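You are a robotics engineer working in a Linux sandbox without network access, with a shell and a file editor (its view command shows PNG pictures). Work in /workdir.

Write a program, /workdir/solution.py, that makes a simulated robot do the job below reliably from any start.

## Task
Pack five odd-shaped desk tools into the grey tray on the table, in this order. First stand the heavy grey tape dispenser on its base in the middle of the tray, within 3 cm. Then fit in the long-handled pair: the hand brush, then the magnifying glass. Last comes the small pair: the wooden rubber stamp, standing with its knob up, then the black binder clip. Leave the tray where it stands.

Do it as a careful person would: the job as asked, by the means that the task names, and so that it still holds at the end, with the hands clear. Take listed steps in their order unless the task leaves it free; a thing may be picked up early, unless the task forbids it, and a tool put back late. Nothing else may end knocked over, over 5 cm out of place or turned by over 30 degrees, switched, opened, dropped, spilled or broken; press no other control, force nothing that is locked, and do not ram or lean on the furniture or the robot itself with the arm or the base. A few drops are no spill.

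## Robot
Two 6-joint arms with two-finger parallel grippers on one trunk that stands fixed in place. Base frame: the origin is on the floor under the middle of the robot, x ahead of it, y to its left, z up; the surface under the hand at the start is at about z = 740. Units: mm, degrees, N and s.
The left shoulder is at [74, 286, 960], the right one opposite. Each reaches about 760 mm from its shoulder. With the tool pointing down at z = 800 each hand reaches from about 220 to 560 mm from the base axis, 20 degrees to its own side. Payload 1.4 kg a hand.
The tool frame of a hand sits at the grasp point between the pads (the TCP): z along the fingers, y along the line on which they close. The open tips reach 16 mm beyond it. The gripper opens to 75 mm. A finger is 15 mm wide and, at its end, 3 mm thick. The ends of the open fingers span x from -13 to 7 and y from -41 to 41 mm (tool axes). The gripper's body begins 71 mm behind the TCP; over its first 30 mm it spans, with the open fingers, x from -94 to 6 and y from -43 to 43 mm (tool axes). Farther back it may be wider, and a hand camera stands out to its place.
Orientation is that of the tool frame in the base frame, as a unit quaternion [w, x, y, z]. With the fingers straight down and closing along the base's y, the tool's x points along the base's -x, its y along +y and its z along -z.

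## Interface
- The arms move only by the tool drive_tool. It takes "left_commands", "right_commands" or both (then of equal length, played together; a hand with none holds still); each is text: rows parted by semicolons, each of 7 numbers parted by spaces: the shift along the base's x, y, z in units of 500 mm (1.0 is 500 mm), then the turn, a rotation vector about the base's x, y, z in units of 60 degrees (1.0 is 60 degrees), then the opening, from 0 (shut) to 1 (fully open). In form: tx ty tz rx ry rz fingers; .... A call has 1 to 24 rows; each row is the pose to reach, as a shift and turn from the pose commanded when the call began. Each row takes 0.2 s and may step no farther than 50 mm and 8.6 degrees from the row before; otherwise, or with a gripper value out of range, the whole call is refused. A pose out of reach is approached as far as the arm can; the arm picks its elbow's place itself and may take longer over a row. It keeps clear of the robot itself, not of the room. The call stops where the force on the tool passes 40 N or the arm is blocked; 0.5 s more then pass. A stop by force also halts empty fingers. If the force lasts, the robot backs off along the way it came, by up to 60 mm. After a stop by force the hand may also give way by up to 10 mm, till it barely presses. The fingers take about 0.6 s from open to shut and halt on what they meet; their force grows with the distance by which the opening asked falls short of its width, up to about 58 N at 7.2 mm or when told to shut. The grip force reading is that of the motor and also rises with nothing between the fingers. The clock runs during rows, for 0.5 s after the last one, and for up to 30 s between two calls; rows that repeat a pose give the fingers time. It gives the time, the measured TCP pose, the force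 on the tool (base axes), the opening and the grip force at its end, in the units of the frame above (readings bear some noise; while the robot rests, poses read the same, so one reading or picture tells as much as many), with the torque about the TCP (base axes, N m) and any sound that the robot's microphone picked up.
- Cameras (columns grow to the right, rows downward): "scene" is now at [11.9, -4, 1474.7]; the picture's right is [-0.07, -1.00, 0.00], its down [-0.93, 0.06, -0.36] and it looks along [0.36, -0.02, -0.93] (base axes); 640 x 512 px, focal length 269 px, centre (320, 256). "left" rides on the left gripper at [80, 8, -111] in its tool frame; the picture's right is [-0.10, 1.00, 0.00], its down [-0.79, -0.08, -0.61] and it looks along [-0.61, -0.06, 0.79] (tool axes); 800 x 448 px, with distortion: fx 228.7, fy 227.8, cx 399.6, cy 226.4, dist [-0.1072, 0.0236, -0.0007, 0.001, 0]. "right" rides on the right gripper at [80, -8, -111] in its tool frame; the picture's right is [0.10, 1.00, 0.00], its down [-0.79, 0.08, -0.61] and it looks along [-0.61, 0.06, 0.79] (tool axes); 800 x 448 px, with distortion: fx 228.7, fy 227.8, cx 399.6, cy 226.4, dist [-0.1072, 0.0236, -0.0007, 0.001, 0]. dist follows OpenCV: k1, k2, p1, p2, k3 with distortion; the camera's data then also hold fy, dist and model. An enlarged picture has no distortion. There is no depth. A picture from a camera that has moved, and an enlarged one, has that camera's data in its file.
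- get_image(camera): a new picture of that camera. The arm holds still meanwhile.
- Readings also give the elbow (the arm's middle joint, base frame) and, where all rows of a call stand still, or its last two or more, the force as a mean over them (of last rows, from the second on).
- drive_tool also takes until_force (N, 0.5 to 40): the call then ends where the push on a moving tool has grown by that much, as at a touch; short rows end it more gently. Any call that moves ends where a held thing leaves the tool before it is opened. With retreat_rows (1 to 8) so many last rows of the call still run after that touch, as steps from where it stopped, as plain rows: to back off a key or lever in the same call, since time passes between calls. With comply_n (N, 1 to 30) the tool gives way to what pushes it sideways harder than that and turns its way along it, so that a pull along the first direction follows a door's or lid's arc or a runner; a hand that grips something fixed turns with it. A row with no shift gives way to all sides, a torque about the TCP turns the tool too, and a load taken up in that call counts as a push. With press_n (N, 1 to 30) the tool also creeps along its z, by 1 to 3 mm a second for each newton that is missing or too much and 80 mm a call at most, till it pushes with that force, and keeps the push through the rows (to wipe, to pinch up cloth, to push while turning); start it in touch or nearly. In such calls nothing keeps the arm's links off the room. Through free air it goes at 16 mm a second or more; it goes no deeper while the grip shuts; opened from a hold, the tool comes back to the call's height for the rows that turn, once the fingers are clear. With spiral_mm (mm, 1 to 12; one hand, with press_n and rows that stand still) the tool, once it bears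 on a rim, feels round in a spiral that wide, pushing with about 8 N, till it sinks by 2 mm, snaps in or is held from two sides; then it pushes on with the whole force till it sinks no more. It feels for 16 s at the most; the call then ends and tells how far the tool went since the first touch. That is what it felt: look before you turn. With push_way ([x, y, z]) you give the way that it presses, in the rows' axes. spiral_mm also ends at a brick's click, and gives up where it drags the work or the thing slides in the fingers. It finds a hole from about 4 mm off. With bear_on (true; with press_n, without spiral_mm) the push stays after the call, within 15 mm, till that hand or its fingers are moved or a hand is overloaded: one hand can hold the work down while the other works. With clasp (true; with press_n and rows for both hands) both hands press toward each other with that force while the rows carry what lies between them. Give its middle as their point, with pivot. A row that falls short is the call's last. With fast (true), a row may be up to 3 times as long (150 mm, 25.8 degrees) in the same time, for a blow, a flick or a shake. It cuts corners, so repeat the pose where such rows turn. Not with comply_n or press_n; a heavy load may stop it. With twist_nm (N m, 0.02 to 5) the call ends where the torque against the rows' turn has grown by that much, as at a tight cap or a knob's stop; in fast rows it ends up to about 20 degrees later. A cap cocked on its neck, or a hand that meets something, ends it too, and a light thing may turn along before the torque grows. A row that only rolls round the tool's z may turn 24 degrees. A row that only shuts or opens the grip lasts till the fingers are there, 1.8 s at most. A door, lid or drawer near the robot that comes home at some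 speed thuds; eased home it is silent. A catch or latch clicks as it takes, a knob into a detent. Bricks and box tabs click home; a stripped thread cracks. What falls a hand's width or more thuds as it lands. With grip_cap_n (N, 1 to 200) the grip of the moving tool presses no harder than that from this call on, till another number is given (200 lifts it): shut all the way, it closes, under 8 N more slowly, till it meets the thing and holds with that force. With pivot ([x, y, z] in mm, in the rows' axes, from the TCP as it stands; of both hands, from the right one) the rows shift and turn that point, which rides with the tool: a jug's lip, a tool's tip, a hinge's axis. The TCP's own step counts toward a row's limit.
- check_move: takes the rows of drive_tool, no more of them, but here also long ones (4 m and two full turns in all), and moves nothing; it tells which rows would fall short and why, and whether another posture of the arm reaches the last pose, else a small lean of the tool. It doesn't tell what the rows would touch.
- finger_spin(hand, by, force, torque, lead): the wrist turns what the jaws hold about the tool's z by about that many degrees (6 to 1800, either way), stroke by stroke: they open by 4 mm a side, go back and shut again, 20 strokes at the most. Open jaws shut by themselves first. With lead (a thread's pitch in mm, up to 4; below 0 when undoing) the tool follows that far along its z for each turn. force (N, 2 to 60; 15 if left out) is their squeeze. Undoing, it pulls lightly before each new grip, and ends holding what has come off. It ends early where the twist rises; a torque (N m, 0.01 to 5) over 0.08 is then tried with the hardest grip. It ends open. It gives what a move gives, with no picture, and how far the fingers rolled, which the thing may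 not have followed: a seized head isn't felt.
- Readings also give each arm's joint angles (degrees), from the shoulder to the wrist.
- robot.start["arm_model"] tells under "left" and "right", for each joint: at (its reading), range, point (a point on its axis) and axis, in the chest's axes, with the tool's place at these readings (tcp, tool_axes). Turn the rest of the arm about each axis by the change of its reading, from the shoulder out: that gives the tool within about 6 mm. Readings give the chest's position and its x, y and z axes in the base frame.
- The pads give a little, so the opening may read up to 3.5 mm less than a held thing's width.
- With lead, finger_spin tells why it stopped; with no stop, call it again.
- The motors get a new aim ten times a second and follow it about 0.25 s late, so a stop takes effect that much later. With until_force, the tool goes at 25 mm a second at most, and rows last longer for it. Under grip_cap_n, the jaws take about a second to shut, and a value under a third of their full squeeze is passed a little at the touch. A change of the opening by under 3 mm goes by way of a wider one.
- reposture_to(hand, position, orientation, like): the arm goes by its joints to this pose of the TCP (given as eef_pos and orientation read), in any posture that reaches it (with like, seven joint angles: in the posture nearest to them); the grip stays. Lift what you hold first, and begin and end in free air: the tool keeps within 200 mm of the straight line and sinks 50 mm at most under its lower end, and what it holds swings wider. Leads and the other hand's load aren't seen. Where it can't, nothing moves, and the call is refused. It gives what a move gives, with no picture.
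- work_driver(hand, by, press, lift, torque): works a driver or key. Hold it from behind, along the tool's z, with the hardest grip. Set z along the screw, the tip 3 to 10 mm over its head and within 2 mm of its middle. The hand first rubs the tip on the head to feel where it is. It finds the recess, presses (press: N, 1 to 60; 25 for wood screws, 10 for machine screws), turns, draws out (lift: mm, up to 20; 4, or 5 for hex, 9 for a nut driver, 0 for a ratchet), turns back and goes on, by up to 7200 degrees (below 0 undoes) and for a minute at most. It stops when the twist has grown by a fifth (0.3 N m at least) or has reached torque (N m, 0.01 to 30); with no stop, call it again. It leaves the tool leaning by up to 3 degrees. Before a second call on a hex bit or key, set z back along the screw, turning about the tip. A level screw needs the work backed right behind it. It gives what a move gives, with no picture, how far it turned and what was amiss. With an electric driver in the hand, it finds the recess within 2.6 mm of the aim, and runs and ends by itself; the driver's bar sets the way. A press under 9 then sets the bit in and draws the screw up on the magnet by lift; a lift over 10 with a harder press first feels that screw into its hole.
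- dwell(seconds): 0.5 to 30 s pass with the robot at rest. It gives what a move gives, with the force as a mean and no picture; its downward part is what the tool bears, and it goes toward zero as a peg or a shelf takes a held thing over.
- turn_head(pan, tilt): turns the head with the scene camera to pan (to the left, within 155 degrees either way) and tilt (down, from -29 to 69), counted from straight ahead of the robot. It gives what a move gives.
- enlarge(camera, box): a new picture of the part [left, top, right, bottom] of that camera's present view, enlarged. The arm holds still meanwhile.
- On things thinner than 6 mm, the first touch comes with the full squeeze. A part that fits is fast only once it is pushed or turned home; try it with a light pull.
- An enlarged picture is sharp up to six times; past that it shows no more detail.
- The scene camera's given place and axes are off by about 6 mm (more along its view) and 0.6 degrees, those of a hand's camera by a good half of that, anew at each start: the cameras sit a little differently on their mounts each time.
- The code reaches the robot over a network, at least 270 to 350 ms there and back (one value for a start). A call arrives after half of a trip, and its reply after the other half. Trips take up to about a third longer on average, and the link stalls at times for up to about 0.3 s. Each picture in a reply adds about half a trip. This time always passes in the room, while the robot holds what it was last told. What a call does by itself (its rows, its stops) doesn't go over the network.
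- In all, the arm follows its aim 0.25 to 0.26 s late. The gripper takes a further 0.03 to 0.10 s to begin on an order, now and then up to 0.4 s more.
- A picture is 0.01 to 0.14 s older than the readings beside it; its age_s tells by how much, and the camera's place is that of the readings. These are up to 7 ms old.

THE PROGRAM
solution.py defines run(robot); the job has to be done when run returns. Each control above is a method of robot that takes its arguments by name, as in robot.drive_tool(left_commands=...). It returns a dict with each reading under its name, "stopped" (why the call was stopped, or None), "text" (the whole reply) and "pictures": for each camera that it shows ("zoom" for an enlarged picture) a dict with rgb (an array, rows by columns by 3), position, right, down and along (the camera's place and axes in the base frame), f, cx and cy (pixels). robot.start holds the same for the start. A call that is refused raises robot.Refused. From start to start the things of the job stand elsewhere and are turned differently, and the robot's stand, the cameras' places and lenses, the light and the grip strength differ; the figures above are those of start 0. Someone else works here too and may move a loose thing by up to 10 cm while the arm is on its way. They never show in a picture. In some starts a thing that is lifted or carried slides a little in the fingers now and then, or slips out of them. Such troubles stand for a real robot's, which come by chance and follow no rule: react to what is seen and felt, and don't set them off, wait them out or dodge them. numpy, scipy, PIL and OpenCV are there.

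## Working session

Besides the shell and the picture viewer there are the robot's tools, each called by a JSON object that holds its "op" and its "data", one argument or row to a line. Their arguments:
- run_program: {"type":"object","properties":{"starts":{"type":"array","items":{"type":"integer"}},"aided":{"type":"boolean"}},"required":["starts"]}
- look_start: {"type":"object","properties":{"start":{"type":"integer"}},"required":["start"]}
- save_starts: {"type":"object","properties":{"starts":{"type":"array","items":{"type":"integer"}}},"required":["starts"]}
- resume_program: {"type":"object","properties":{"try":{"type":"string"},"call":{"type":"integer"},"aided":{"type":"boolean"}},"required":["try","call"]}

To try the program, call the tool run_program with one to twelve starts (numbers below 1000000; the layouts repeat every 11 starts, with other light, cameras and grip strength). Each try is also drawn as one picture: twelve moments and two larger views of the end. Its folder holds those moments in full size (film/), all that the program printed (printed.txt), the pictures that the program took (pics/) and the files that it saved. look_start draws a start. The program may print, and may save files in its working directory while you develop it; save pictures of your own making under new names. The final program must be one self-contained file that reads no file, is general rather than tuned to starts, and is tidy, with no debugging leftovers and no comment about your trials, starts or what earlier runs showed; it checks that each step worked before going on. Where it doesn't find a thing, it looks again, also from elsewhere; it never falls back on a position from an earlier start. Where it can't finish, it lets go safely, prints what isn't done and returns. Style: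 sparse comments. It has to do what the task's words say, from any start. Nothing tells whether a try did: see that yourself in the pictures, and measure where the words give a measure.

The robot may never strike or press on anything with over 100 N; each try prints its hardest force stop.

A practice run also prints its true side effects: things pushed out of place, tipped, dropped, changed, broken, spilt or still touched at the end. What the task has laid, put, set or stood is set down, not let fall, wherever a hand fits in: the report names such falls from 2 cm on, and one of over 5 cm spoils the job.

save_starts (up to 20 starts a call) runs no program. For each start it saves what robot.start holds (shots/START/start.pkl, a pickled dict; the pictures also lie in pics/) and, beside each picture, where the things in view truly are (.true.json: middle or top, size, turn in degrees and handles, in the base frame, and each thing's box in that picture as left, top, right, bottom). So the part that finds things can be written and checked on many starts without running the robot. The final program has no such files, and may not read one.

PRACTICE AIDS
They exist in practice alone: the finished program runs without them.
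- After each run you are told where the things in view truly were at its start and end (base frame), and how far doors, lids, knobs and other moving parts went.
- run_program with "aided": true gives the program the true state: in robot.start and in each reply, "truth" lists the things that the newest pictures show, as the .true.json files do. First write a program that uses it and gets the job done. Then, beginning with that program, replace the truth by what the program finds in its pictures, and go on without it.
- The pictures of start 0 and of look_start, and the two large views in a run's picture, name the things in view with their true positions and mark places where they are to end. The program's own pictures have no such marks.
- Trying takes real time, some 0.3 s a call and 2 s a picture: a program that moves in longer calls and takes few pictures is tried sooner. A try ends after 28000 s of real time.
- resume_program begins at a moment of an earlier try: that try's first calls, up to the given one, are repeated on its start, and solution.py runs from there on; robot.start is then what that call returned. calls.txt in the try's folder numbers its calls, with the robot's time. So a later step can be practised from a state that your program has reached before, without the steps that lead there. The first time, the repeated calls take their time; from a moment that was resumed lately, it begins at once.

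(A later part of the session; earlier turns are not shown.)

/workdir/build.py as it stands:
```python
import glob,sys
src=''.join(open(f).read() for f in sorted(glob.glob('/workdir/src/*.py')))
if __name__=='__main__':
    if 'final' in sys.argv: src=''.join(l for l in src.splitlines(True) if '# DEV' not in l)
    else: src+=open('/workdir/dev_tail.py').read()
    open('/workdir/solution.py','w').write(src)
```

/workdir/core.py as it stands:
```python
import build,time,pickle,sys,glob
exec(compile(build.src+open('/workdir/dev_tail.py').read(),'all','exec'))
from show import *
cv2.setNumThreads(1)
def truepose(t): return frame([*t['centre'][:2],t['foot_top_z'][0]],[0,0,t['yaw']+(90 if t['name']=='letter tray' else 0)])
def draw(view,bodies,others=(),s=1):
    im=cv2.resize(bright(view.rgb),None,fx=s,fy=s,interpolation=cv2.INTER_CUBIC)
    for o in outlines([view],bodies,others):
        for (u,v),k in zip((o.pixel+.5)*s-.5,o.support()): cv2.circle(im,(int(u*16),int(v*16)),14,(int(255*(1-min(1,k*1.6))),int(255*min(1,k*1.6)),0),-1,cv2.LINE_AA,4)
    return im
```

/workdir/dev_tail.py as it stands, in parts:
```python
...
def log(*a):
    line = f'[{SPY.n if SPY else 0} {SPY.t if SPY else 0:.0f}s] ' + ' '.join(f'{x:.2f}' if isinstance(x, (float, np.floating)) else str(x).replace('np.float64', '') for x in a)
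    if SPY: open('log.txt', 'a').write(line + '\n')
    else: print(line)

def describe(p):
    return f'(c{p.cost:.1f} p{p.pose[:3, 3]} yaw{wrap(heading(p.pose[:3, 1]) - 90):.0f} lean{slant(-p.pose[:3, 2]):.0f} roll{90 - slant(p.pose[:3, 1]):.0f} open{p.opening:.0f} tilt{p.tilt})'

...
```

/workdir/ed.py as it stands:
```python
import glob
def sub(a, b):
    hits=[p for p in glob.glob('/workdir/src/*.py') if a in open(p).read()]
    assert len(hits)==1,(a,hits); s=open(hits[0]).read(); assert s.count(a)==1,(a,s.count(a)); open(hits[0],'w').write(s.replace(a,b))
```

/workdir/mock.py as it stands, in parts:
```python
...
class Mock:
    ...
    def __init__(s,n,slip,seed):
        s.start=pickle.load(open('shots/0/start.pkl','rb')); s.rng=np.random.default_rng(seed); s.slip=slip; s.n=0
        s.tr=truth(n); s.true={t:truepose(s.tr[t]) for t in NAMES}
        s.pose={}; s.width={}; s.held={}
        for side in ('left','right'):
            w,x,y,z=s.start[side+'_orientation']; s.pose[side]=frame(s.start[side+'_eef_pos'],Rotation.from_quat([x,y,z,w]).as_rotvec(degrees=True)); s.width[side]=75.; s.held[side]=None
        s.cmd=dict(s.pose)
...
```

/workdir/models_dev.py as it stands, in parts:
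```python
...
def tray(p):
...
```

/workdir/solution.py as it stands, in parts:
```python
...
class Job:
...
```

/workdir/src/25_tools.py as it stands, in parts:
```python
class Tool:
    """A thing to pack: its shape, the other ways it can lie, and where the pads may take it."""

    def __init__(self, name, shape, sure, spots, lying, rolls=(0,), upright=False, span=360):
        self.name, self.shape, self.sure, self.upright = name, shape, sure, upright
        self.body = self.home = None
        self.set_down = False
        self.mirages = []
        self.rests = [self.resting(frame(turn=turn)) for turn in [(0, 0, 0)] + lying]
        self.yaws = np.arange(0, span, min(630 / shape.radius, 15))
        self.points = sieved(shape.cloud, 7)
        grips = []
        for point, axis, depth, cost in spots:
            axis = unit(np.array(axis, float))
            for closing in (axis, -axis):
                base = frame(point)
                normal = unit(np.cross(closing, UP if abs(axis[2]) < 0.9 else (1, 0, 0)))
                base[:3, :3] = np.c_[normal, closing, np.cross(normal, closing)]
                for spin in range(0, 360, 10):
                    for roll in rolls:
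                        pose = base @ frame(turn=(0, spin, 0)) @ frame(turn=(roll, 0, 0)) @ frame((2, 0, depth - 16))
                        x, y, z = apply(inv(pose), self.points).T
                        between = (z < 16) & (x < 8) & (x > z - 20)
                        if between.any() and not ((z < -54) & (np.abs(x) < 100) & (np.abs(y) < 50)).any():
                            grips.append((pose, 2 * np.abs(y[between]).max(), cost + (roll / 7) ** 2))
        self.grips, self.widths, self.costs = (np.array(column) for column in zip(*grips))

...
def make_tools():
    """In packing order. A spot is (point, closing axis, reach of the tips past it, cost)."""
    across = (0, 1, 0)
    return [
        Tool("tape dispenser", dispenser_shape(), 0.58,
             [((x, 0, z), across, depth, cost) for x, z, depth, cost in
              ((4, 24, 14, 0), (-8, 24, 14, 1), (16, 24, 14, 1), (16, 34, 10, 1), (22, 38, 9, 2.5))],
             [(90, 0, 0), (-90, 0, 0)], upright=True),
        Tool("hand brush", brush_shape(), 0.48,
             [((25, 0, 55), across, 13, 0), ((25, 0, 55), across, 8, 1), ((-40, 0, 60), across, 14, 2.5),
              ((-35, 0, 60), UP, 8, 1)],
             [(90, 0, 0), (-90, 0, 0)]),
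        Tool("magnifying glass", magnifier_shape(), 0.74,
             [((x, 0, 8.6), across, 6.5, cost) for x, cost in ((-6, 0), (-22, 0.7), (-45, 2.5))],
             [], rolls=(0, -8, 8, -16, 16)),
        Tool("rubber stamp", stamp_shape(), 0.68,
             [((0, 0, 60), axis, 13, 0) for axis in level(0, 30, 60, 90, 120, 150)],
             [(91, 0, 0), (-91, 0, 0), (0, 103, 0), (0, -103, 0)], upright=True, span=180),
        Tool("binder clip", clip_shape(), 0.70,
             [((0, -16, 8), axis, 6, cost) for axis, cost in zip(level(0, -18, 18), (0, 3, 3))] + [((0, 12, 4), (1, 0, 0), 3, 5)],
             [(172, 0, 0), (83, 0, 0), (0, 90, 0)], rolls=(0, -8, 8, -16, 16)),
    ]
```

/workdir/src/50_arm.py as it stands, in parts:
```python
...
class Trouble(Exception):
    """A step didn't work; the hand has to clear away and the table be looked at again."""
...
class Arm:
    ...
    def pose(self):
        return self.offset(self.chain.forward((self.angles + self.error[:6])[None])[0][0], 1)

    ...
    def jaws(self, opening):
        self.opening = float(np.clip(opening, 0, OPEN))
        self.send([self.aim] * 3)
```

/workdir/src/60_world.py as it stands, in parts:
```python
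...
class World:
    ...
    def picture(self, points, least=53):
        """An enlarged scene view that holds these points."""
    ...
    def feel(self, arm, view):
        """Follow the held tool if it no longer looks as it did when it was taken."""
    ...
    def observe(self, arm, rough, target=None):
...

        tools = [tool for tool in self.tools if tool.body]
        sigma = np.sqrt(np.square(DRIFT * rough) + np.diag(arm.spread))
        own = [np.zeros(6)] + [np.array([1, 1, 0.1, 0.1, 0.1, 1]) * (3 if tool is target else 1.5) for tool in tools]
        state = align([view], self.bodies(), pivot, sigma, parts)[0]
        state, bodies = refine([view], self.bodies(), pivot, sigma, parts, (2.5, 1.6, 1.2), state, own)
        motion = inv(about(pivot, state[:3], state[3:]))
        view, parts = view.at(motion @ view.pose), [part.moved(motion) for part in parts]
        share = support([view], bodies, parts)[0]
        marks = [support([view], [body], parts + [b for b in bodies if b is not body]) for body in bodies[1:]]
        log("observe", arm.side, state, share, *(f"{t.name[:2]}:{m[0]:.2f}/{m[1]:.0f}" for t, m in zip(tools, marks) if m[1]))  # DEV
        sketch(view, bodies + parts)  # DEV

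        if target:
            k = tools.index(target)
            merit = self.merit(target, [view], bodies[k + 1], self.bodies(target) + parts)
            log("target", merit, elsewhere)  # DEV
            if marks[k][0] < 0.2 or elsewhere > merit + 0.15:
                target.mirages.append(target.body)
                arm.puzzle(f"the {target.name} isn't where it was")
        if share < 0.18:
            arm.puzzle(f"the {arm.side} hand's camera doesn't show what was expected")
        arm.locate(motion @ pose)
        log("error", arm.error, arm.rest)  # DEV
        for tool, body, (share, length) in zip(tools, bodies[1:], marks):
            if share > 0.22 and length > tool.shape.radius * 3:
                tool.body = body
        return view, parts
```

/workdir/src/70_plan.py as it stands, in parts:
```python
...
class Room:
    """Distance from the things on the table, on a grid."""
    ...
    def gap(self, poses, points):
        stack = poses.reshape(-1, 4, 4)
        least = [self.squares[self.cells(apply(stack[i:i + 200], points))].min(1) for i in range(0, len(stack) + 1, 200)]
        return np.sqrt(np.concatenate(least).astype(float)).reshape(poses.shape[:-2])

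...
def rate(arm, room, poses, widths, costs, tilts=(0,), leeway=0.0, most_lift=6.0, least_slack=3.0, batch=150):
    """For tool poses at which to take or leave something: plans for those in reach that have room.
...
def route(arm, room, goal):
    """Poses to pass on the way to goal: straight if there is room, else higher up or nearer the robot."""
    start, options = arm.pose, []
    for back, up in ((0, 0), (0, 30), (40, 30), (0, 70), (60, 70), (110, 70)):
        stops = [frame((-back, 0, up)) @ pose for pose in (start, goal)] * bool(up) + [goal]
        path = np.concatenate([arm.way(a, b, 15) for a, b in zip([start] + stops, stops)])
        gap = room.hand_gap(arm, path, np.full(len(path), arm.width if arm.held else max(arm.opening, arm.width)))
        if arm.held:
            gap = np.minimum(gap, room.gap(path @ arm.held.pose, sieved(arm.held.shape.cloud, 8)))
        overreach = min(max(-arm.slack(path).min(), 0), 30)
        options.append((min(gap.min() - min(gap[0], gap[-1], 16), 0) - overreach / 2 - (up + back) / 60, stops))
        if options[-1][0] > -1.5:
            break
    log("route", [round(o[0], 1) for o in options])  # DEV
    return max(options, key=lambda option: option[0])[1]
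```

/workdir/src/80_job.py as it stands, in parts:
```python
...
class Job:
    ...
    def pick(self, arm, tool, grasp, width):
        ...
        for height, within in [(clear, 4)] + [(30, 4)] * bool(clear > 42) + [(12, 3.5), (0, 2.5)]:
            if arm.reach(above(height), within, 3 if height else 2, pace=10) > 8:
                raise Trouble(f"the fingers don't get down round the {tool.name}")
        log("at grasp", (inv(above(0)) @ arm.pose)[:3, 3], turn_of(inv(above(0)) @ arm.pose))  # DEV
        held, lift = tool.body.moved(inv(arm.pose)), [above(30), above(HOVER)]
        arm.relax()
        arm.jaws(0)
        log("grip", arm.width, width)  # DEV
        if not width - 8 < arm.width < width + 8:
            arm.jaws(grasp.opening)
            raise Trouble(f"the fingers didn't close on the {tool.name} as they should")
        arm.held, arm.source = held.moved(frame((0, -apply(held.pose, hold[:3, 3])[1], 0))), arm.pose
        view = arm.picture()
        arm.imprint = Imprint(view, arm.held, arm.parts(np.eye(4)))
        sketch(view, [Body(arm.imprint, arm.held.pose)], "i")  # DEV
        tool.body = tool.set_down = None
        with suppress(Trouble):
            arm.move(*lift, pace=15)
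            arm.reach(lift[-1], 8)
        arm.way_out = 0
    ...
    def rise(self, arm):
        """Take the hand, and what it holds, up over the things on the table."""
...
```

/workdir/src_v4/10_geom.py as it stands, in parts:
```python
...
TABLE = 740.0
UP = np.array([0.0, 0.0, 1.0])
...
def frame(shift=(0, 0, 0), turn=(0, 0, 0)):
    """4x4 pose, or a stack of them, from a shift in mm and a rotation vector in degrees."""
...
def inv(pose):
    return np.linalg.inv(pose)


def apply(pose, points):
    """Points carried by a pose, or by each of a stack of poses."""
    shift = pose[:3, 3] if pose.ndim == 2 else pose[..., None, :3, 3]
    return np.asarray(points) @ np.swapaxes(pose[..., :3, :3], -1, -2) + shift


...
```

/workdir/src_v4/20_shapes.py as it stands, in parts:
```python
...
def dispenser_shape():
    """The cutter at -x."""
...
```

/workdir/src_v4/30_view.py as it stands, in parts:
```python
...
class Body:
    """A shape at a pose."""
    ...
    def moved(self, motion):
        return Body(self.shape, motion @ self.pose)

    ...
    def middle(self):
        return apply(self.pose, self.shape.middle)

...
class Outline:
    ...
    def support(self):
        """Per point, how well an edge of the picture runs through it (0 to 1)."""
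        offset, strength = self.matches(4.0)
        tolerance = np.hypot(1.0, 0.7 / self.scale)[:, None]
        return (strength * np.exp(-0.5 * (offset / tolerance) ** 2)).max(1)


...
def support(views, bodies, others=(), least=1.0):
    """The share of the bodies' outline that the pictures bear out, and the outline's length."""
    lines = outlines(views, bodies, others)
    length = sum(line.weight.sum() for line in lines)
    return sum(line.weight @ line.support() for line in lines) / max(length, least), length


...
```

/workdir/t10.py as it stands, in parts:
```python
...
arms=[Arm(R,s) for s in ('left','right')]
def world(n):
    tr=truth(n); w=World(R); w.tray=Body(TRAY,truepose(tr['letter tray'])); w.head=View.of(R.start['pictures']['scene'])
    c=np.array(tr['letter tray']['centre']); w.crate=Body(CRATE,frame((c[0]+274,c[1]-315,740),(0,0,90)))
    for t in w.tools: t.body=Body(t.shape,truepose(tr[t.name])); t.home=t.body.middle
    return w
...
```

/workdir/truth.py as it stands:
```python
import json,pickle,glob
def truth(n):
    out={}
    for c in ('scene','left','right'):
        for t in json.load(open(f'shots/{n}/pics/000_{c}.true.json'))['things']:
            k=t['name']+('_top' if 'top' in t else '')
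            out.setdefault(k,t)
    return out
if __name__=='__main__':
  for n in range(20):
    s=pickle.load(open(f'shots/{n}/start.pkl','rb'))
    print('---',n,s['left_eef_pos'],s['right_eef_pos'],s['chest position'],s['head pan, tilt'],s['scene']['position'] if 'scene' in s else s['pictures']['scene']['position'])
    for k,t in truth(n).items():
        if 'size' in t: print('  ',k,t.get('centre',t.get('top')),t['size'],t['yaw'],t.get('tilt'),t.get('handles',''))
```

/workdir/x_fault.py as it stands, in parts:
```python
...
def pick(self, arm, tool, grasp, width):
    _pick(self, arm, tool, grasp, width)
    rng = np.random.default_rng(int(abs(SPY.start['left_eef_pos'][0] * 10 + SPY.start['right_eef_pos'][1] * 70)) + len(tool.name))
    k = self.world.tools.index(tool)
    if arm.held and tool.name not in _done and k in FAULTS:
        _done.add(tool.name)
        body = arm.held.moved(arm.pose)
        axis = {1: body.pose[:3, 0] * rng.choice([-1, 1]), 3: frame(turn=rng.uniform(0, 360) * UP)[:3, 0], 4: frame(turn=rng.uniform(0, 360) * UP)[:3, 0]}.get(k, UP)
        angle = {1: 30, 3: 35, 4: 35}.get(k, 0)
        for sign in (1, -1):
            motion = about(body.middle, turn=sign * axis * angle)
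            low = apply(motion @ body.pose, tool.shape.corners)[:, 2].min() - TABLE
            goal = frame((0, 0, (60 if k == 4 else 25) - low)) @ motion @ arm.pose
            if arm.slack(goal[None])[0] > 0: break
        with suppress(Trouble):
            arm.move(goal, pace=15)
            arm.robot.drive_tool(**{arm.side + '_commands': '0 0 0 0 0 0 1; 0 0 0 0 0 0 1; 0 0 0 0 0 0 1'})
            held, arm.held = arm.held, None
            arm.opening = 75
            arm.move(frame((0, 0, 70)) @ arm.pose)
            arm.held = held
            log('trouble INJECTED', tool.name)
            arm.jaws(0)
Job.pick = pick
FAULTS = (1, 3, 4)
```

```bash
cd /workdir; cat > mc2.py <<'EOF'
from t10 import *
G=log.__globals__; G['log']=lambda *a:None
cases=[(1,588,-465,-97),(4,535,-279,-90),(5,484,-297,-90),(5,491,-270,-83),(6,529,-220,-88),(6,544,-341,-95),(8,532,-263,-91),(8,536,-236,-98),(9,534,-349,-95),(10,577,-344,-85),(10,591,-347,-89),(10,583,-340,-87)]
across=(0,1,0)
T=Tool("tape dispenser", dispenser_shape(), 0.58,
             [((x, 0, z), across, depth, cost) for x, z, depth, cost in
              ((4, 24, 14, 0), (-8, 24, 14, 1), (16, 24, 14, 1), (16, 34, 10, 1), (22, 38, 9, 2.5))],
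             [(90, 0, 0), (-90, 0, 0)], upright=True, rolls=(0,-8,8,-16,16))
for n,x,y,yaw in cases:
    w=world(n); t=w.tools[0]; t.grips,t.widths,t.costs=T.grips,T.widths,T.costs
    t.body=Body(t.shape,frame((x,y,TABLE),yaw*UP)); room=Room(w,t); arm=arms[1]
    rim=w.crate.pose[0,3]-117-apply(t.body.pose,t.shape.corners)[:,0].max()
    for wd in (t.widths,np.minimum(t.widths,58)):
        g=rate(arm,room,t.body.pose@t.grips,wd,t.costs,(0,-8,8,-15,15),6)
        print(n,x,y,'rim gap',round(rim),len(g),[describe(p) for p in list(g.values())[:1]],[round(t.widths[k]) for k in list(g)[:1]])
EOF
export OMP_NUM_THREADS=1 OPENBLAS_NUM_THREADS=1; python mc2.py; python - <<'EOF'
import sys; sys.path.insert(0,'/workdir')
from t10 import *
for n in range(11):
    w=world(n); t=w.tools[0]; print(n, t.body.middle[:2].round(), 'rim gap', round(w.crate.pose[0,3]-117-apply(t.body.pose,t.shape.corners)[:,0].max()), (inv(w.tray.pose)@t.body.pose)[:2,3].round())
EOF
```

```text
1 588 -465 rim gap -8 10 ['(c11.5 p[ 585.7 -479.2  767.5] yaw-100 lean19 roll16 open75 tilt8)'] [67]
1 588 -465 rim gap -8 19 ['(c11.1 p[ 587.2 -467.3  766.8] yaw-100 lean19 roll16 open70 tilt8)'] [68]
4 535 -279 rim gap 4 31 ['(c11.7 p[ 534.4 -285.   767.3] yaw90 lean16 roll-16 open75 tilt-8)'] [67]
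4 535 -279 rim gap 4 45 ['(c9.5 p[ 534.4 -285.   766.6] yaw90 lean16 roll-16 open70 tilt-8)'] [67]
5 484 -297 rim gap 5 31 ['(c9.9 p[ 483.4 -299.   767.3] yaw-90 lean16 roll16 open75 tilt8)'] [67]
5 484 -297 rim gap 5 45 ['(c9.5 p[ 483.4 -299.   766.6] yaw-90 lean16 roll16 open70 tilt8)'] [67]
5 491 -270 rim gap -11 4 ['(c15.6 p[ 489.7 -263.8  767.5] yaw100 lean19 roll-16 open75 tilt-8)'] [64]
5 491 -270 rim gap -11 11 ['(c12.4 p[ 489.6 -263.3  766.5] yaw103 lean25 roll-15 open70 tilt-8)'] [81]
6 529 -220 rim gap 7 54 ['(c7.7 p[ 528.6 -225.7  767.5] yaw95 lean19 roll-16 open75 tilt-8)'] [64]
6 529 -220 rim gap 7 95 ['(c7.7 p[ 528.6 -225.7  767.5] yaw95 lean19 roll-16 open75 tilt-8)'] [64]
6 544 -341 rim gap -12 6 ['(c17.5 p[ 540.9 -357.9  780. ] yaw-103 lean34 roll14 open75 tilt15)'] [66]
6 544 -341 rim gap -12 17 ['(c15.4 p[ 540.8 -359.   779.7] yaw-105 lean43 roll12 open70 tilt15)'] [70]
8 532 -263 rim gap 5 40 ['(c8.8 p[ 531.4 -265.   767.3] yaw-91 lean16 roll16 open75 tilt8)'] [67]
8 532 -263 rim gap 5 76 ['(c8.8 p[ 531.4 -265.   767.3] yaw-91 lean16 roll16 open75 tilt8)'] [67]
8 536 -236 rim gap -7 30 ['(c10.1 p[ 533.5 -250.1  767.5] yaw-101 lean19 roll16 open75 tilt8)'] [67]
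8 536 -236 rim gap -7 43 ['(c9.6 p[ 535.1 -238.7  766.9] yaw-104 lean25 roll15 open75 tilt8)'] [71]
9 534 -349 rim gap -2 34 ['(c9.9 p[ 533.3 -350.9  767.3] yaw-95 lean16 roll16 open75 tilt8)'] [67]
9 534 -349 rim gap -2 63 ['(c8.9 p[ 533.2 -351.3  767.5] yaw-98 lean19 roll16 open75 tilt8)'] [68]
10 577 -344 rim gap 5 50 ['(c8.1 p[ 577.2 -349.6  766.3] yaw96 lean13 roll-8 open69 tilt-8)'] [61]
10 577 -344 rim gap 5 64 ['(c6.6 p[ 577.2 -349.6  766.3] yaw96 lean13 roll-8 open70 tilt-8)'] [61]
10 591 -347 rim gap -4 2 ['(c18.5 p[ 589.6 -362.9  780.1] yaw97 lean25 roll-15 open71 tilt-8)'] [63]
10 591 -347 rim gap -4 34 ['(c13.9 p[ 590.6 -353.   766. ] yaw91 lean16 roll-16 open66 tilt-8)'] [67]
10 583 -340 rim gap 2 33 ['(c10.0 p[ 582.8 -346.   767.3] yaw93 lean16 roll-16 open75 tilt-8)'] [67]
10 583 -340 rim gap 2 48 ['(c9.6 p[ 582.8 -346.   766.6] yaw93 lean16 roll-16 open70 tilt-8)'] [67]
0 [ 431. -404.] rim gap 108 [  21. -370.]
1 [ 515. -422.] rim gap 74 [  55. -388.]
2 [ 419. -374.] rim gap 76 [  46. -387.]
3 [ 442. -326.] rim gap 97 [  32. -342.]
4 [ 516. -363.] rim gap 23 [ 106. -379.]
5 [ 469. -365.] rim gap 20 [ 109. -381.]
6 [ 507. -273.] rim gap 32 [  97. -289.]
7 [ 506. -258.] rim gap 83 [  46. -224.]
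8 [ 441. -244.] rim gap 98 [  31. -260.]
9 [ 460. -323.] rim gap 79 [  50. -289.]
10 [ 552. -268.] rim gap 37 [  92. -234.]
```

```bash
cd /workdir; cat > /tmp/p3.py <<'EOF'
import sys; sys.path.insert(0,'/workdir')
from ed import sub
sub("""    def __init__(self, name, shape, sure, spots, lying, rolls=(0,), upright=False, span=360):
        self.name, self.shape, self.sure, self.upright = name, shape, sure, upright
""", """    def __init__(self, name, shape, sure, spots, lying, rolls=(0,), upright=False, flat=False, span=360):
        self.name, self.shape, self.sure, self.upright, self.flat = name, shape, sure, upright, flat
""")
sub("cost + (roll / 7) ** 2))", "cost + (roll / (4 if flat else 7)) ** 2))")
sub("""    across = (0, 1, 0)
""", """    across, rolls = (0, 1, 0), (0, -8, 8, -16, 16)
""")
sub("""             [(90, 0, 0), (-90, 0, 0)], upright=True),""", """             [(90, 0, 0), (-90, 0, 0)], rolls, upright=True, flat=True),""")
sub("""             [], rolls=(0, -8, 8, -16, 16)),""", """             [], rolls),""")
sub("""(0, 90, 0)], rolls=(0, -8, 8, -16, 16)),""", """(0, 90, 0)], rolls),""")
sub("""        if not width - 8 < arm.width < width + 8:
            arm.jaws(grasp.opening)
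            raise Trouble(f"the fingers didn't close on the {tool.name} as they should")
""", """        if not width - 12 < arm.width < width + 8:
            arm.jaws(grasp.opening)
            raise Trouble(f"the fingers didn't close on the {tool.name} as they should")
        if tool.flat:  # the pads turn it square to themselves
            held = held.moved(frame(turn=np.degrees(np.cross(held.pose[:3, 1], (0, np.sign(held.pose[1, 1]), 0)))))
""")
sub("""        options.append((min(gap.min() - min(gap[0], gap[-1], 16), 0) - overreach / 2 - (up + back) / 60, stops))
""", """        low = bool(arm.held) and not up  # a load may slide down in the fingers
        options.append((min(gap.min() - min(gap[0], gap[-1], 16), 0) - overreach / 2 - (up + back) / 60 - 6 * low, stops))
""")
sub("""                arm.jaws(0)
                self.rise(arm)
                hover =""", """                arm.jaws(0)
                self.world.feel(arm, arm.picture())
                self.rise(arm)
                hover =""")
sub("""        share = support([view], bodies, parts)[0]
        marks""", """        share, length = support([view], bodies, parts)
        marks""")
sub("""        if share < 0.18:
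            arm.puzzle""", """        if length < 80:
            return view, parts
        if share < 0.18:
            arm.puzzle""")
EOF
python /tmp/p3.py; export OMP_NUM_THREADS=1 OPENBLAS_NUM_THREADS=1; python t10.py 4 5 6 10 | grep "^ta\|^--"; python mock.py 0.02 1 2 | tail -30
```

```text
-- 4
ta r 0+1s w57 z26 (c5.1 yaw-90 lean10 open69 tilt8) (c6.4 yaw-12 lean10 open75) [ 11. -12.] -12 0.0
-- 5
ta r 0+1s w62 z26 (c6.1 yaw-90 lean8 roll8 open75 tilt8) (c6.6 yaw-12 lean8 roll8 open75) [ 11. -12.] -12 0.0
-- 6
ta r 0+1s w57 z26 (c2.0 yaw-90 lean10 open75 tilt8) (c3.5 yaw-12 lean10 open75) [ 11. -12.] -12 0.0
-- 10
ta r 0+1s w57 z40 (c3.9 yaw90 lean10 open75 tilt-8) (c6.1 yaw-12 lean10 open75) [ 11. -12.] 168 0.0
-- 1
   plan tape dispenser right (c1.0 p[ 515.  -422.7  765.6] yaw-90 lean10 roll0 open75 tilt8) 
   mock: let go tape dispenser from 0.0
   plan hand brush left (c7.3 p[395.7 124.  801.6] yaw0 lean10 roll0 open33 tilt0) 
   mock: let go hand brush from 0.0
   plan magnifying glass left (c0.3 p[448.8 352.  758. ] yaw-31 lean10 roll0 open42 tilt0) 
   mock: let go magnifying glass from 0.0
   plan rubber stamp right (c2.1 p[ 525.4 -299.8  801.6] yaw60 lean30 roll0 open57 tilt0) 
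   mock: let go rubber stamp from 0.0
   plan binder clip right (c6.3 p[ 466.7 -209.2  758. ] yaw-53 lean10 roll0 open40 tilt0) 
   mock: let go binder clip from 0.0
All five tools are packed.
calls 124 cpu 17
-- 2
   plan tape dispenser right (c0.3 p[ 419.  -374.7  765.6] yaw-90 lean10 roll0 open75 tilt0) 
   mock: let go tape dispenser from 0.0
   plan hand brush left (c0.6 p[360.5 195.  797.6] yaw0 lean10 roll0 open58 tilt0) 
   mock: let go hand brush from 0.0
   plan magnifying glass left (c0.3 p[344.2 313.  758. ] yaw-24 lean10 roll0 open42 tilt0) 
   mock: let go magnifying glass from 0.0
   plan rubber stamp right (c0.3 p[ 336.5 -272.   802.6] yaw-54 lean10 roll0 open57 tilt0) 
   mock: let go rubber stamp from 0.0
   plan binder clip right (c1.6 p[ 283.9 -194.   758.5] yaw41 lean20 roll0 open58 tilt0) 
   mock: let go binder clip from 0.0
All five tools are packed.
calls 126 cpu 15
```

```bash
cd /workdir; cat > x_fault2.py <<'EOF'

_prepare = Job.prepare
def prepare(self):
    t = self.world.tools[0]
    roll = np.degrees(np.arcsin(np.sqrt(1 - np.minimum(t.grips[:, 1, 1] ** 2, 1))))
    t.costs = np.where(roll > 12, t.costs - 16, t.costs + 30)
    return _prepare(self)
Job.prepare = prepare
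_packed = Job.packed
Job.packed = lambda self, tool: self.world.tools.index(tool) > 1 or _packed(self, tool)
FAULTS = (1,)
EOF
python build.py; cat x_fault.py x_fault2.py >> solution.py
```

```text
(no output)
```

{"op": "run_program", "data": {
  "starts": [94,95,96,97,98,103,104],
  "aided": true
}}

```text
start 94: the program ran to its end; ended at 359 s after 141 calls; force stops 0; side effects: none; picture: runs/024_start94/film.png
truly, at the start (base frame, mm): tape dispenser middle [507.0, -272.0, 776.0], turned -90.0 degrees; letter tray top [410.0, 17.0, 744.0], turned -90.0 degrees; hand brush middle [389.0, 197.0, 779.0], turned 9.0 degrees; magnifying glass middle [561.0, 343.0, 749.0], turned -163.0 degrees; rubber stamp middle [356.0, -340.0, 779.0], turned 36.0 degrees; binder clip middle [452.0, -154.0, 748.0], turned 49.0 degrees; letter tray middle [410.0, 17.0, 772.0], turned -90.0 degrees; pink notebook cover middle [654.0, 137.0, 785.0], turned to -0.0 degrees (shut 0.0, open 185.0); pink notebook middle [654.0, 139.0, 771.0], turned 4.0 degrees; left box latch middle [684.0, -113.0, 876.0], turned to 120.0 degrees (shut 0.0, open 120.0); right box latch middle [684.0, -483.0, 876.0], turned to 120.0 degrees (shut 0.0, open 120.0); lilac notebook cover middle [700.0, -51.0, 778.0], turned to -0.0 degrees (shut 0.0, open 185.0)
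truly, at the end (base frame, mm): tape dispenser middle [423.0, 3.0, 780.0], turned -12.0 degrees; letter tray top [410.0, 17.0, 744.0], turned -90.0 degrees; hand brush middle [428.0, 80.0, 762.0], turned -28.0 degrees; magnifying glass middle [561.0, 343.0, 749.0], turned -163.0 degrees; rubber stamp middle [356.0, -340.0, 779.0], turned 36.0 degrees; binder clip middle [452.0, -154.0, 748.0], turned 49.0 degrees
truly, parts that move: pink notebook cover turns from 0 (shut) to 185 (open) degrees: -0 at the start, -0 to -0 on the way, -0 at the end; left box latch turns from 0 (shut) to 120 (open) degrees: 120 at the start, 120 to 120 on the way, 120 at the end; right box latch turns from 0 (shut) to 120 (open) degrees: 120 at the start, 120 to 120 on the way, 120 at the end; lilac notebook cover turns from 0 (shut) to 185 (open) degrees: -0 at the start, -0 to -0 on the way, -0 at the end; four-sticker case lid turns from 0 (shut) to 175 (open) degrees: -0 at the start, -0 to -0 on the way, -0 at the end; white notebook cover turns from 0 (shut) to 185 (open) degrees: -0 at the start, -0 to -0 on the way, -0 at the end; flowered notebook cover turns from 0 (shut) to 185 (open) degrees: -0 at the start, -0 to -0 on the way, -0 at the end
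the hand brush has slipped out
All five tools are packed.

start 95: the program ran to its end; ended at 537 s after 208 calls; force stops 0; side effects: none; picture: runs/024_start95/film.png
truly, at the start (base frame, mm): tape dispenser middle [506.0, -257.0, 776.0], turned -90.0 degrees; letter tray top [460.0, -33.0, 744.0], turned -90.0 degrees; hand brush middle [438.0, 145.0, 779.0], turned 0.0 degrees; magnifying glass middle [576.0, 317.0, 749.0], turned 121.0 degrees; rubber stamp middle [444.0, -385.0, 779.0], turned 106.0 degrees; binder clip middle [427.0, -224.0, 748.0], turned -123.0 degrees; letter tray middle [460.0, -33.0, 772.0], turned -90.0 degrees; pink notebook cover middle [704.0, 87.0, 785.0], turned to -0.0 degrees (shut 0.0, open 185.0); pink notebook middle [704.0, 89.0, 771.0], turned 4.0 degrees
truly, at the end (base frame, mm): tape dispenser middle [473.0, -49.0, 780.0], turned -14.0 degrees; letter tray top [460.0, -33.0, 744.0], turned -90.0 degrees; hand brush middle [410.0, 161.0, 758.0], turned -12.0 degrees; magnifying glass middle [576.0, 317.0, 749.0], turned 121.0 degrees; rubber stamp middle [444.0, -385.0, 779.0], turned 106.0 degrees; binder clip middle [417.0, -224.0, 748.0], turned -131.0 degrees
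truly, parts that move: pink notebook cover turns from 0 (shut) to 185 (open) degrees: -0 at the start, -0 to -0 on the way, -0 at the end; left box latch turns from 0 (shut) to 120 (open) degrees: 120 at the start, 120 to 120 on the way, 120 at the end; lilac notebook cover turns from 0 (shut) to 185 (open) degrees: -0 at the start, -0 to -0 on the way, -0 at the end; right box latch turns from 0 (shut) to 120 (open) degrees: 120 at the start, 120 to 120 on the way, 120 at the end; four-sticker case lid turns from 0 (shut) to 175 (open) degrees: -0 at the start, -0 to -0 on the way, -0 at the end; flowered notebook cover turns from 0 (shut) to 185 (open) degrees: -0 at the start, -0 to -0 on the way, -0 at the end
the tape dispenser has slipped out
the hand brush has slipped out
the hand brush isn't where it was
the hand brush isn't where it was
the hand brush isn't where it was
the hand brush isn't where it was
Not done: hand brush

start 96: the program ran to its end; ended at 623 s after 283 calls; force stops 0; side effects: none; picture: runs/024_start96/film.png
truly, at the start (base frame, mm): tape dispenser middle [441.0, -243.0, 776.0], turned -90.0 degrees; letter tray top [410.0, 17.0, 744.0], turned -90.0 degrees; hand brush middle [390.0, 197.0, 779.0], turned -3.0 degrees; magnifying glass middle [451.0, 363.0, 749.0], turned 24.0 degrees; rubber stamp middle [355.0, -185.0, 779.0], turned 84.0 degrees; binder clip middle [332.0, -276.0, 748.0], turned -2.0 degrees; letter tray middle [410.0, 17.0, 772.0], turned -90.0 degrees; pink notebook cover middle [654.0, 137.0, 785.0], turned to -0.0 degrees (shut 0.0, open 185.0); pink notebook middle [654.0, 139.0, 771.0], turned 4.0 degrees
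truly, at the end (base frame, mm): tape dispenser middle [409.0, 35.0, 780.0], turned 152.0 degrees; letter tray top [394.0, 46.0, 744.0], turned -78.0 degrees; hand brush middle [347.0, 238.0, 758.0], turned 15.0 degrees; magnifying glass middle [451.0, 363.0, 749.0], turned 24.0 degrees; rubber stamp middle [355.0, -185.0, 779.0], turned 84.0 degrees; binder clip middle [332.0, -276.0, 748.0], turned -2.0 degrees
truly, parts that move: pink notebook cover turns from 0 (shut) to 185 (open) degrees: -0 at the start, -0 to -0 on the way, -0 at the end; left box latch turns from 0 (shut) to 120 (open) degrees: 120 at the start, 120 to 120 on the way, 120 at the end; lilac notebook cover turns from 0 (shut) to 185 (open) degrees: -0 at the start, -0 to -0 on the way, -0 at the end; right box latch turns from 0 (shut) to 120 (open) degrees: 120 at the start, 120 to 120 on the way, 120 at the end; four-sticker case lid turns from 0 (shut) to 175 (open) degrees: -0 at the start, -0 to -0 on the way, -0 at the end; flowered notebook cover turns from 0 (shut) to 185 (open) degrees: -0 at the start, -0 to -0 on the way, -0 at the end
the hand brush has slipped out
the fingers don't get down round the hand brush
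the hand brush isn't where it was
something is in the way of the hand brush
the hand brush doesn't get all the way down
the hand brush doesn't get all the way down
the hand brush doesn't get all the way down
no place was found for the hand brush as it is held
the hand brush isn't where it was
Not done: hand brush

start 97: the program ran to its end; ended at 405 s after 159 calls; force stops 0; side effects: none; picture: runs/024_start97/film.png
truly, at the start (base frame, mm): tape dispenser middle [460.0, -322.0, 776.0], turned -90.0 degrees; letter tray top [410.0, -33.0, 744.0], turned -90.0 degrees; hand brush middle [394.0, 122.0, 779.0], turned -2.0 degrees; magnifying glass middle [344.0, 319.0, 749.0], turned -103.0 degrees; rubber stamp middle [322.0, -360.0, 779.0], turned -70.0 degrees; binder clip middle [386.0, -217.0, 748.0], turned -166.0 degrees; letter tray middle [410.0, -33.0, 772.0], turned -90.0 degrees; left box latch middle [684.0, -163.0, 876.0], turned to 120.0 degrees (shut 0.0, open 120.0); pink notebook cover middle [654.0, 87.0, 785.0], turned to -0.0 degrees (shut 0.0, open 185.0); pink notebook middle [654.0, 89.0, 771.0], turned 4.0 degrees; storage box middle [684.0, -348.0, 822.0], turned -90.0 degrees
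truly, at the end (base frame, mm): tape dispenser middle [417.0, -50.0, 780.0], turned 168.0 degrees; letter tray top [410.0, -33.0, 744.0], turned -90.0 degrees; hand brush middle [404.0, 206.0, 770.0], turned 5.0 degrees; magnifying glass middle [344.0, 319.0, 749.0], turned -103.0 degrees; rubber stamp middle [322.0, -360.0, 779.0], turned -70.0 degrees; binder clip middle [386.0, -217.0, 748.0], turned -166.0 degrees
truly, parts that move: left box latch turns from 0 (shut) to 120 (open) degrees: 120 at the start, 120 to 120 on the way, 120 at the end; pink notebook cover turns from 0 (shut) to 185 (open) degrees: -0 at the start, -0 to -0 on the way, -0 at the end; right box latch turns from 0 (shut) to 120 (open) degrees: 120 at the start, 120 to 120 on the way, 120 at the end; lilac notebook cover turns from 0 (shut) to 185 (open) degrees: -0 at the start, -0 to -0 on the way, -0 at the end; four-sticker case lid turns from 0 (shut) to 175 (open) degrees: -0 at the start, -0 to -0 on the way, -0 at the end; three-sticker case catch turns from 0 (shut) to 80 (open) degrees: -0 at the start, -0 to -0 on the way, -0 at the end; flowered notebook cover turns from 0 (shut) to 185 (open) degrees: -0 at the start, -0 to -0 on the way, -0 at the end
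the tape dispenser isn't where it was
the hand brush has slipped out
the hand brush isn't where it was
the hand brush isn't where it was
the hand brush isn't where it was
the hand brush isn't where it was
the hand brush isn't where it was
the hand brush isn't where it was
Not done: hand brush

start 98: the program ran to its end; ended at 759 s after 229 calls; force stops 0; side effects: none; picture: runs/024_start98/film.png
truly, at the start (base frame, mm): tape dispenser middle [552.0, -267.0, 776.0], turned -90.0 degrees; letter tray top [460.0, -33.0, 744.0], turned -90.0 degrees; hand brush middle [438.0, 145.0, 779.0], turned 0.0 degrees; magnifying glass middle [554.0, 304.0, 749.0], turned 43.0 degrees; rubber stamp middle [478.0, -255.0, 779.0], turned -95.0 degrees; binder clip middle [373.0, -298.0, 748.0], turned -176.0 degrees; letter tray middle [460.0, -33.0, 772.0], turned -90.0 degrees; pink notebook cover middle [704.0, 87.0, 785.0], turned to -0.0 degrees (shut 0.0, open 185.0); pink notebook middle [704.0, 89.0, 771.0], turned 4.0 degrees
truly, at the end (base frame, mm): tape dispenser middle [478.0, -42.0, 780.0], turned 139.0 degrees; letter tray top [460.0, -33.0, 744.0], turned -90.0 degrees; hand brush middle [376.0, 251.0, 770.0], turned -103.0 degrees; magnifying glass middle [554.0, 308.0, 749.0], turned 40.0 degrees; rubber stamp middle [478.0, -255.0, 779.0], turned -95.0 degrees; binder clip middle [373.0, -298.0, 748.0], turned -176.0 degrees
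truly, parts that move: pink notebook cover turns from 0 (shut) to 185 (open) degrees: -0 at the start, -0 to -0 on the way, -0 at the end; left box latch turns from 0 (shut) to 120 (open) degrees: 120 at the start, 120 to 120 on the way, 120 at the end; lilac notebook cover turns from 0 (shut) to 185 (open) degrees: -0 at the start, -0 to -0 on the way, -0 at the end; right box latch turns from 0 (shut) to 120 (open) degrees: 120 at the start, 120 to 120 on the way, 120 at the end; four-sticker case lid turns from 0 (shut) to 175 (open) degrees: -0 at the start, -0 to -0 on the way, -0 at the end; flowered notebook cover turns from 0 (shut) to 185 (open) degrees: -0 at the start, -0 to -0 on the way, -0 at the end
the hand brush has slipped out
the hand brush wasn't found
the hand brush wasn't found
the hand brush wasn't found
Not done: hand brush

start 103: the program ran to its end; ended at 401 s after 166 calls; force stops 0; side effects: none; picture: runs/024_start103/film.png
truly, at the start (base frame, mm): tape dispenser middle [516.0, -362.0, 776.0], turned -90.0 degrees; letter tray top [410.0, 17.0, 744.0], turned -90.0 degrees; hand brush middle [388.0, 195.0, 779.0], turned 0.0 degrees; magnifying glass middle [466.0, 372.0, 749.0], turned 153.0 degrees; rubber stamp middle [348.0, -391.0, 779.0], turned 38.0 degrees; binder clip middle [400.0, -166.0, 748.0], turned 112.0 degrees; letter tray middle [410.0, 17.0, 772.0], turned -90.0 degrees; left box latch middle [684.0, -113.0, 876.0], turned to 120.0 degrees (shut 0.0, open 120.0); storage box middle [684.0, -298.0, 822.0], turned -90.0 degrees; lilac notebook cover middle [700.0, -51.0, 778.0], turned to -0.0 degrees (shut 0.0, open 185.0)
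truly, at the end (base frame, mm): tape dispenser middle [424.0, 5.0, 780.0], turned 140.0 degrees; letter tray top [409.0, 19.0, 744.0], turned -89.0 degrees; hand brush middle [430.0, 87.0, 762.0], turned 14.0 degrees; magnifying glass middle [466.0, 372.0, 749.0], turned 153.0 degrees; rubber stamp middle [348.0, -391.0, 779.0], turned 38.0 degrees; binder clip middle [400.0, -166.0, 748.0], turned 112.0 degrees
truly, parts that move: left box latch turns from 0 (shut) to 120 (open) degrees: 120 at the start, 120 to 120 on the way, 120 at the end; lilac notebook cover turns from 0 (shut) to 185 (open) degrees: -0 at the start, -0 to -0 on the way, -0 at the end; right box latch turns from 0 (shut) to 120 (open) degrees: 120 at the start, 120 to 120 on the way, 120 at the end; four-sticker case lid turns from 0 (shut) to 175 (open) degrees: -0 at the start, -0 to -0 on the way, -0 at the end; pink notebook cover turns from 0 (shut) to 185 (open) degrees: -0 at the start, -0 to -0 on the way, -0 at the end; flowered notebook cover turns from 0 (shut) to 185 (open) degrees: -0 at the start, -0 to -0 on the way, -0 at the end
the hand brush has slipped out
something is in the way of the hand brush
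All five tools are packed.

start 104: the program ran to its end; ended at 886 s after 242 calls; force stops 0; side effects: none; picture: runs/024_start104/film.png
truly, at the start (base frame, mm): tape dispenser middle [469.0, -364.0, 776.0], turned -90.0 degrees; letter tray top [360.0, 17.0, 744.0], turned -90.0 degrees; hand brush middle [339.0, 178.0, 779.0], turned -1.0 degrees; magnifying glass middle [368.0, 429.0, 749.0], turned 3.0 degrees; rubber stamp middle [311.0, -333.0, 779.0], turned -154.0 degrees; binder clip middle [386.0, -212.0, 748.0], turned -11.0 degrees; letter tray middle [360.0, 17.0, 772.0], turned -90.0 degrees; pink notebook cover middle [604.0, 137.0, 785.0], turned to -0.0 degrees (shut 0.0, open 185.0); left box latch middle [634.0, -113.0, 876.0], turned to 120.0 degrees (shut 0.0, open 120.0); pink notebook middle [604.0, 139.0, 771.0], turned 4.0 degrees; lilac notebook cover middle [650.0, -51.0, 778.0], turned to -0.0 degrees (shut 0.0, open 185.0); storage box middle [634.0, -298.0, 822.0], turned -90.0 degrees; lilac notebook middle [652.0, -50.0, 764.0], turned -111.0 degrees
truly, at the end (base frame, mm): tape dispenser middle [369.0, -16.0, 780.0], turned -16.0 degrees; letter tray top [358.0, -2.0, 744.0], turned -94.0 degrees; hand brush middle [339.0, 155.0, 758.0], turned -7.0 degrees; magnifying glass middle [368.0, 429.0, 749.0], turned 3.0 degrees; rubber stamp middle [311.0, -333.0, 779.0], turned -154.0 degrees; binder clip middle [386.0, -212.0, 748.0], turned -11.0 degrees; right box latch middle [634.0, -483.0, 876.0], turned to 120.0 degrees (shut 0.0, open 120.0)
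truly, parts that move: pink notebook cover turns from 0 (shut) to 185 (open) degrees: -0 at the start, -0 to -0 on the way, -0 at the end; left box latch turns from 0 (shut) to 120 (open) degrees: 120 at the start, 120 to 120 on the way, 120 at the end; lilac notebook cover turns from 0 (shut) to 185 (open) degrees: -0 at the start, -0 to -0 on the way, -0 at the end; right box latch turns from 0 (shut) to 120 (open) degrees: 120 at the start, 120 to 120 on the way, 120 at the end; four-sticker case lid turns from 0 (shut) to 175 (open) degrees: -0 at the start, -0 to -0 on the way, -0 at the end; flowered notebook cover turns from 0 (shut) to 185 (open) degrees: -0 at the start, -0 to -0 on the way, -0 at the end
the hand brush has slipped out
the fingers didn't close on the hand brush as they should
the fingers didn't close on the hand brush as they should
the fingers didn't close on the hand brush as they should
the fingers didn't close on the hand brush as they should
Not done: hand brush
```

```bash
cd /workdir; for s in 95 96 97 98 104; do echo == $s; sed -n '/INJECTED/,$p' runs/024_start$s/log.txt | grep " trouble \| find hand\| plan \| grip \| target \| down \| end " | cut -c1-150 | head -22; done
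```

```text
== 95
[97 169s] trouble INJECTED hand brush
[98 171s] trouble the hand brush has slipped out
[110 177s] find hand brush 0.43 [-58.9 154.7  18. ] yaw -13 tilt 90 | true [-50. 194.  18.] yaw -12 tilt 90
[112 216s] find hand brush 0.36 NONE
[116 245s] find hand brush 0.73 [-65.6 154.9  17.9] yaw -12 tilt 90 | true [-50. 194.  18.] yaw -12 tilt 90
[120 254s] plan hand brush left (c1.2 p[361.4 192.9 765.5] yaw-11 lean10 roll-0 open44 tilt0) 
[122 258s] target 0.31 0.35
[122 258s] trouble the hand brush isn't where it was
[134 265s] find hand brush 0.41 [ 62.9 183.5  18. ] yaw -179 tilt 90 | true [-50. 194.  18.] yaw -12 tilt 90
[136 302s] find hand brush 0.36 NONE
[140 330s] find hand brush 0.63 [-50.7 151.6  17.9] yaw -11 tilt 90 | true [-50. 194.  18.] yaw -12 tilt 90
[144 337s] plan hand brush left (c1.2 p[376.2 189.6 765.4] yaw-11 lean10 roll-0 open44 tilt0) 
[146 342s] target 0.29 0.27
[146 342s] trouble the hand brush isn't where it was
[159 349s] find hand brush 0.40 [-17.1 183.4  18. ] yaw -1 tilt 90 | true [-50. 194.  18.] yaw -12 tilt 90
[161 384s] find hand brush 0.36 NONE
[165 409s] find hand brush 0.56 [ 18. 138.  18.] yaw 169 tilt 90 | true [-50. 194.  18.] yaw -12 tilt 90
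[169 416s] plan hand brush left (c1.9 p[512.  163.4 764.8] yaw-11 lean20 roll0 open43 tilt0) 
[171 421s] target 0.20 0.39
[171 421s] trouble the hand brush isn't where it was
[184 429s] find hand brush 0.41 [ 65.8 183.4  18. ] yaw -179 tilt 90 | true [-50. 194.  18.] yaw -12 tilt 90
[186 462s] find hand brush 0.36 NONE
== 96
[84 151s] trouble INJECTED hand brush
[85 153s] trouble the hand brush has slipped out
[96 159s] find hand brush 0.44 [ 79.3 186.2  18. ] yaw -178 tilt 90 | true [-36. 180.  18.] yaw -1 tilt 90
[98 196s] find hand brush 0.36 NONE
[102 224s] find hand brush 0.63 [-17.2 139.6  17.9] yaw -2 tilt 90 | true [-36. 180.  18.] yaw -1 tilt 90
[106 231s] plan hand brush left (c1.2 p[349.8 221.9 765.3] yaw-2 lean10 roll-0 open44 tilt0) 
[108 236s] target 0.25 0.21
[110 240s] target 0.26 0.13
[114 246s] trouble the fingers don't get down round the hand brush
[124 253s] find hand brush 0.45 [-37.2 141.1  18.1] yaw -2 tilt 90 | true [-36. 180.  18.] yaw -1 tilt 90
[126 288s] find hand brush 0.36 NONE
[130 317s] find hand brush 0.69 [-45.8 141.   17.9] yaw -2 tilt 90 | true [-36. 180.  18.] yaw -1 tilt 90
[134 325s] plan hand brush left (c2.7 p[321.7 223.9 765.4] yaw-2 lean10 roll0 open44 tilt0) 
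[136 330s] target 0.26 0.30
[136 330s] trouble the hand brush isn't where it was
[147 336s] find hand brush 0.44 [-20.5 184.   18. ] yaw -3 tilt 90 | true [-36. 180.  18.] yaw -1 tilt 90
[149 370s] find hand brush 0.36 NONE
[153 397s] find hand brush 0.63 [-44.2 142.3  17.8] yaw -2 tilt 90 | true [-36. 180.  18.] yaw -1 tilt 90
[157 405s] plan hand brush left (c2.7 p[323.6 225.3 765.2] yaw-3 lean10 roll-0 open44 tilt0) 
[159 410s] target 0.28 0.31
[161 414s] target 0.28 0.09
[165 422s] grip 22.60 17.56
== 97
[82 149s] trouble INJECTED hand brush
[83 151s] trouble the hand brush has slipped out
[94 158s] find hand brush 0.41 [ 93.8 -23.3   4. ] yaw 170 tilt 0 | true [ -6. 239.  30.] yaw 5 tilt 177
[97 198s] find hand brush 0.36 NONE
[101 227s] find hand brush 0.36 NONE
[105 256s] find hand brush 0.38 [ -3.5 111.3   4.1] yaw 180 tilt 0 | true [ -6. 239.  30.] yaw 5 tilt 177
[109 287s] find hand brush 0.36 NONE
[113 316s] plan hand brush right (c4.4 p[547.6 -61.9 805.2] yaw-10 lean20 roll-0 open47 tilt8) 
[115 322s] target 0.08 0.15
[115 322s] trouble the hand brush isn't where it was
[121 329s] plan hand brush right (c4.5 p[548.3 -61.7 805.2] yaw-10 lean20 roll-0 open47 tilt8) 
[123 336s] target 0.06 0.15
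[123 336s] trouble the hand brush isn't where it was
[129 344s] plan hand brush right (c4.5 p[545.  -61.1 805.1] yaw-10 lean20 roll-0 open47 tilt8) 
[131 351s] target 0.06 0.15
[131 351s] trouble the hand brush isn't where it was
[137 358s] plan hand brush right (c4.5 p[544.7 -61.2 805.1] yaw-10 lean20 roll-0 open47 tilt8) 
[139 366s] target 0.05 0.15
[139 366s] trouble the hand brush isn't where it was
[145 373s] plan hand brush right (c4.6 p[545.6 -61.2 805.1] yaw-10 lean20 roll-0 open47 tilt8) 
[147 380s] target 0.04 0.17
[147 380s] trouble the hand brush isn't where it was
== 98
[83 152s] trouble INJECTED hand brush
[84 153s] trouble the hand brush has slipped out
[95 160s] find hand brush 0.36 NONE
[98 197s] find hand brush 0.36 NONE
[102 222s] find hand brush 0.36 NONE
[106 250s] find hand brush 0.36 NONE
[110 278s] find hand brush 0.36 NONE
[112 304s] trouble the hand brush wasn't found
[118 304s] find hand brush 0.36 NONE
[120 334s] find hand brush 0.36 NONE
[124 358s] find hand brush 0.36 NONE
[128 382s] find hand brush 0.36 NONE
[132 409s] find hand brush 0.36 NONE
[134 431s] trouble the hand brush wasn't found
[141 431s] find hand brush 0.36 NONE
[143 460s] find hand brush 0.36 NONE
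[147 482s] find hand brush 0.36 NONE
[151 505s] find hand brush 0.36 NONE
[155 531s] find hand brush 0.36 NONE
[157 554s] trouble the hand brush wasn't found
[163 554s] find hand brush 0.37 [-20.4 309.2  18. ] yaw -9 tilt 90 | true [-24. 259.  30.] yaw -1 tilt 177
[165 579s] find hand brush 0.36 NONE
== 104
[73 148s] trouble INJECTED hand brush
[74 150s] trouble the hand brush has slipped out
[84 157s] find hand brush 0.38 [-22.5 186.1  18. ] yaw -2 tilt 90 | true [-23. 158.  18.] yaw -4 tilt 90
[86 193s] find hand brush 0.38 [-17.8 137.4   0. ] yaw -2 tilt 0 | true [-23. 158.  18.] yaw -4 tilt 90
[90 221s] find hand brush 0.36 NONE
[94 251s] find hand brush 0.43 [ 40.8 371.6  18.1] yaw 2 tilt 90 | true [-23. 158.  18.] yaw -4 tilt 90
[98 283s] find hand brush 0.40 [ 39.8 357.   18.1] yaw 1 tilt 90 | true [-23. 158.  18.] yaw -4 tilt 90
[102 310s] plan hand brush left (c1.6 p[296.4 134.5 765.4] yaw-2 lean10 roll0 open43 tilt0) 
[104 316s] target 0.44 0.40
[106 320s] target 0.31 0.22
[110 333s] grip 27.80 17.08
[111 335s] trouble the fingers didn't close on the hand brush as they should
[122 342s] find hand brush 0.40 [-25.1 186.4  18. ] yaw -2 tilt 90 | true [-26.4 155.2  18. ] yaw -3 tilt 88
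[125 378s] find hand brush 0.39 [-39.6 136.8  -0.1] yaw -2 tilt 0 | true [-26.4 155.2  18. ] yaw -3 tilt 88
[129 405s] find hand brush 0.36 NONE
[133 432s] find hand brush 0.40 [-26.2 185.5  18. ] yaw -4 tilt 90 | true [-26.4 155.2  18. ] yaw -3 tilt 88
[137 461s] find hand brush 0.41 [ 35.4 364.4  18. ] yaw 2 tilt 90 | true [-26.4 155.2  18. ] yaw -3 tilt 88
[141 486s] plan hand brush left (c3.3 p[296.4 131.2 765.4] yaw-3 lean10 roll0 open43 tilt0) 
[143 491s] target 0.45 0.41
[145 494s] target 0.35 0.16
[149 507s] grip 27.80 17.08
[150 509s] trouble the fingers didn't close on the hand brush as they should
```

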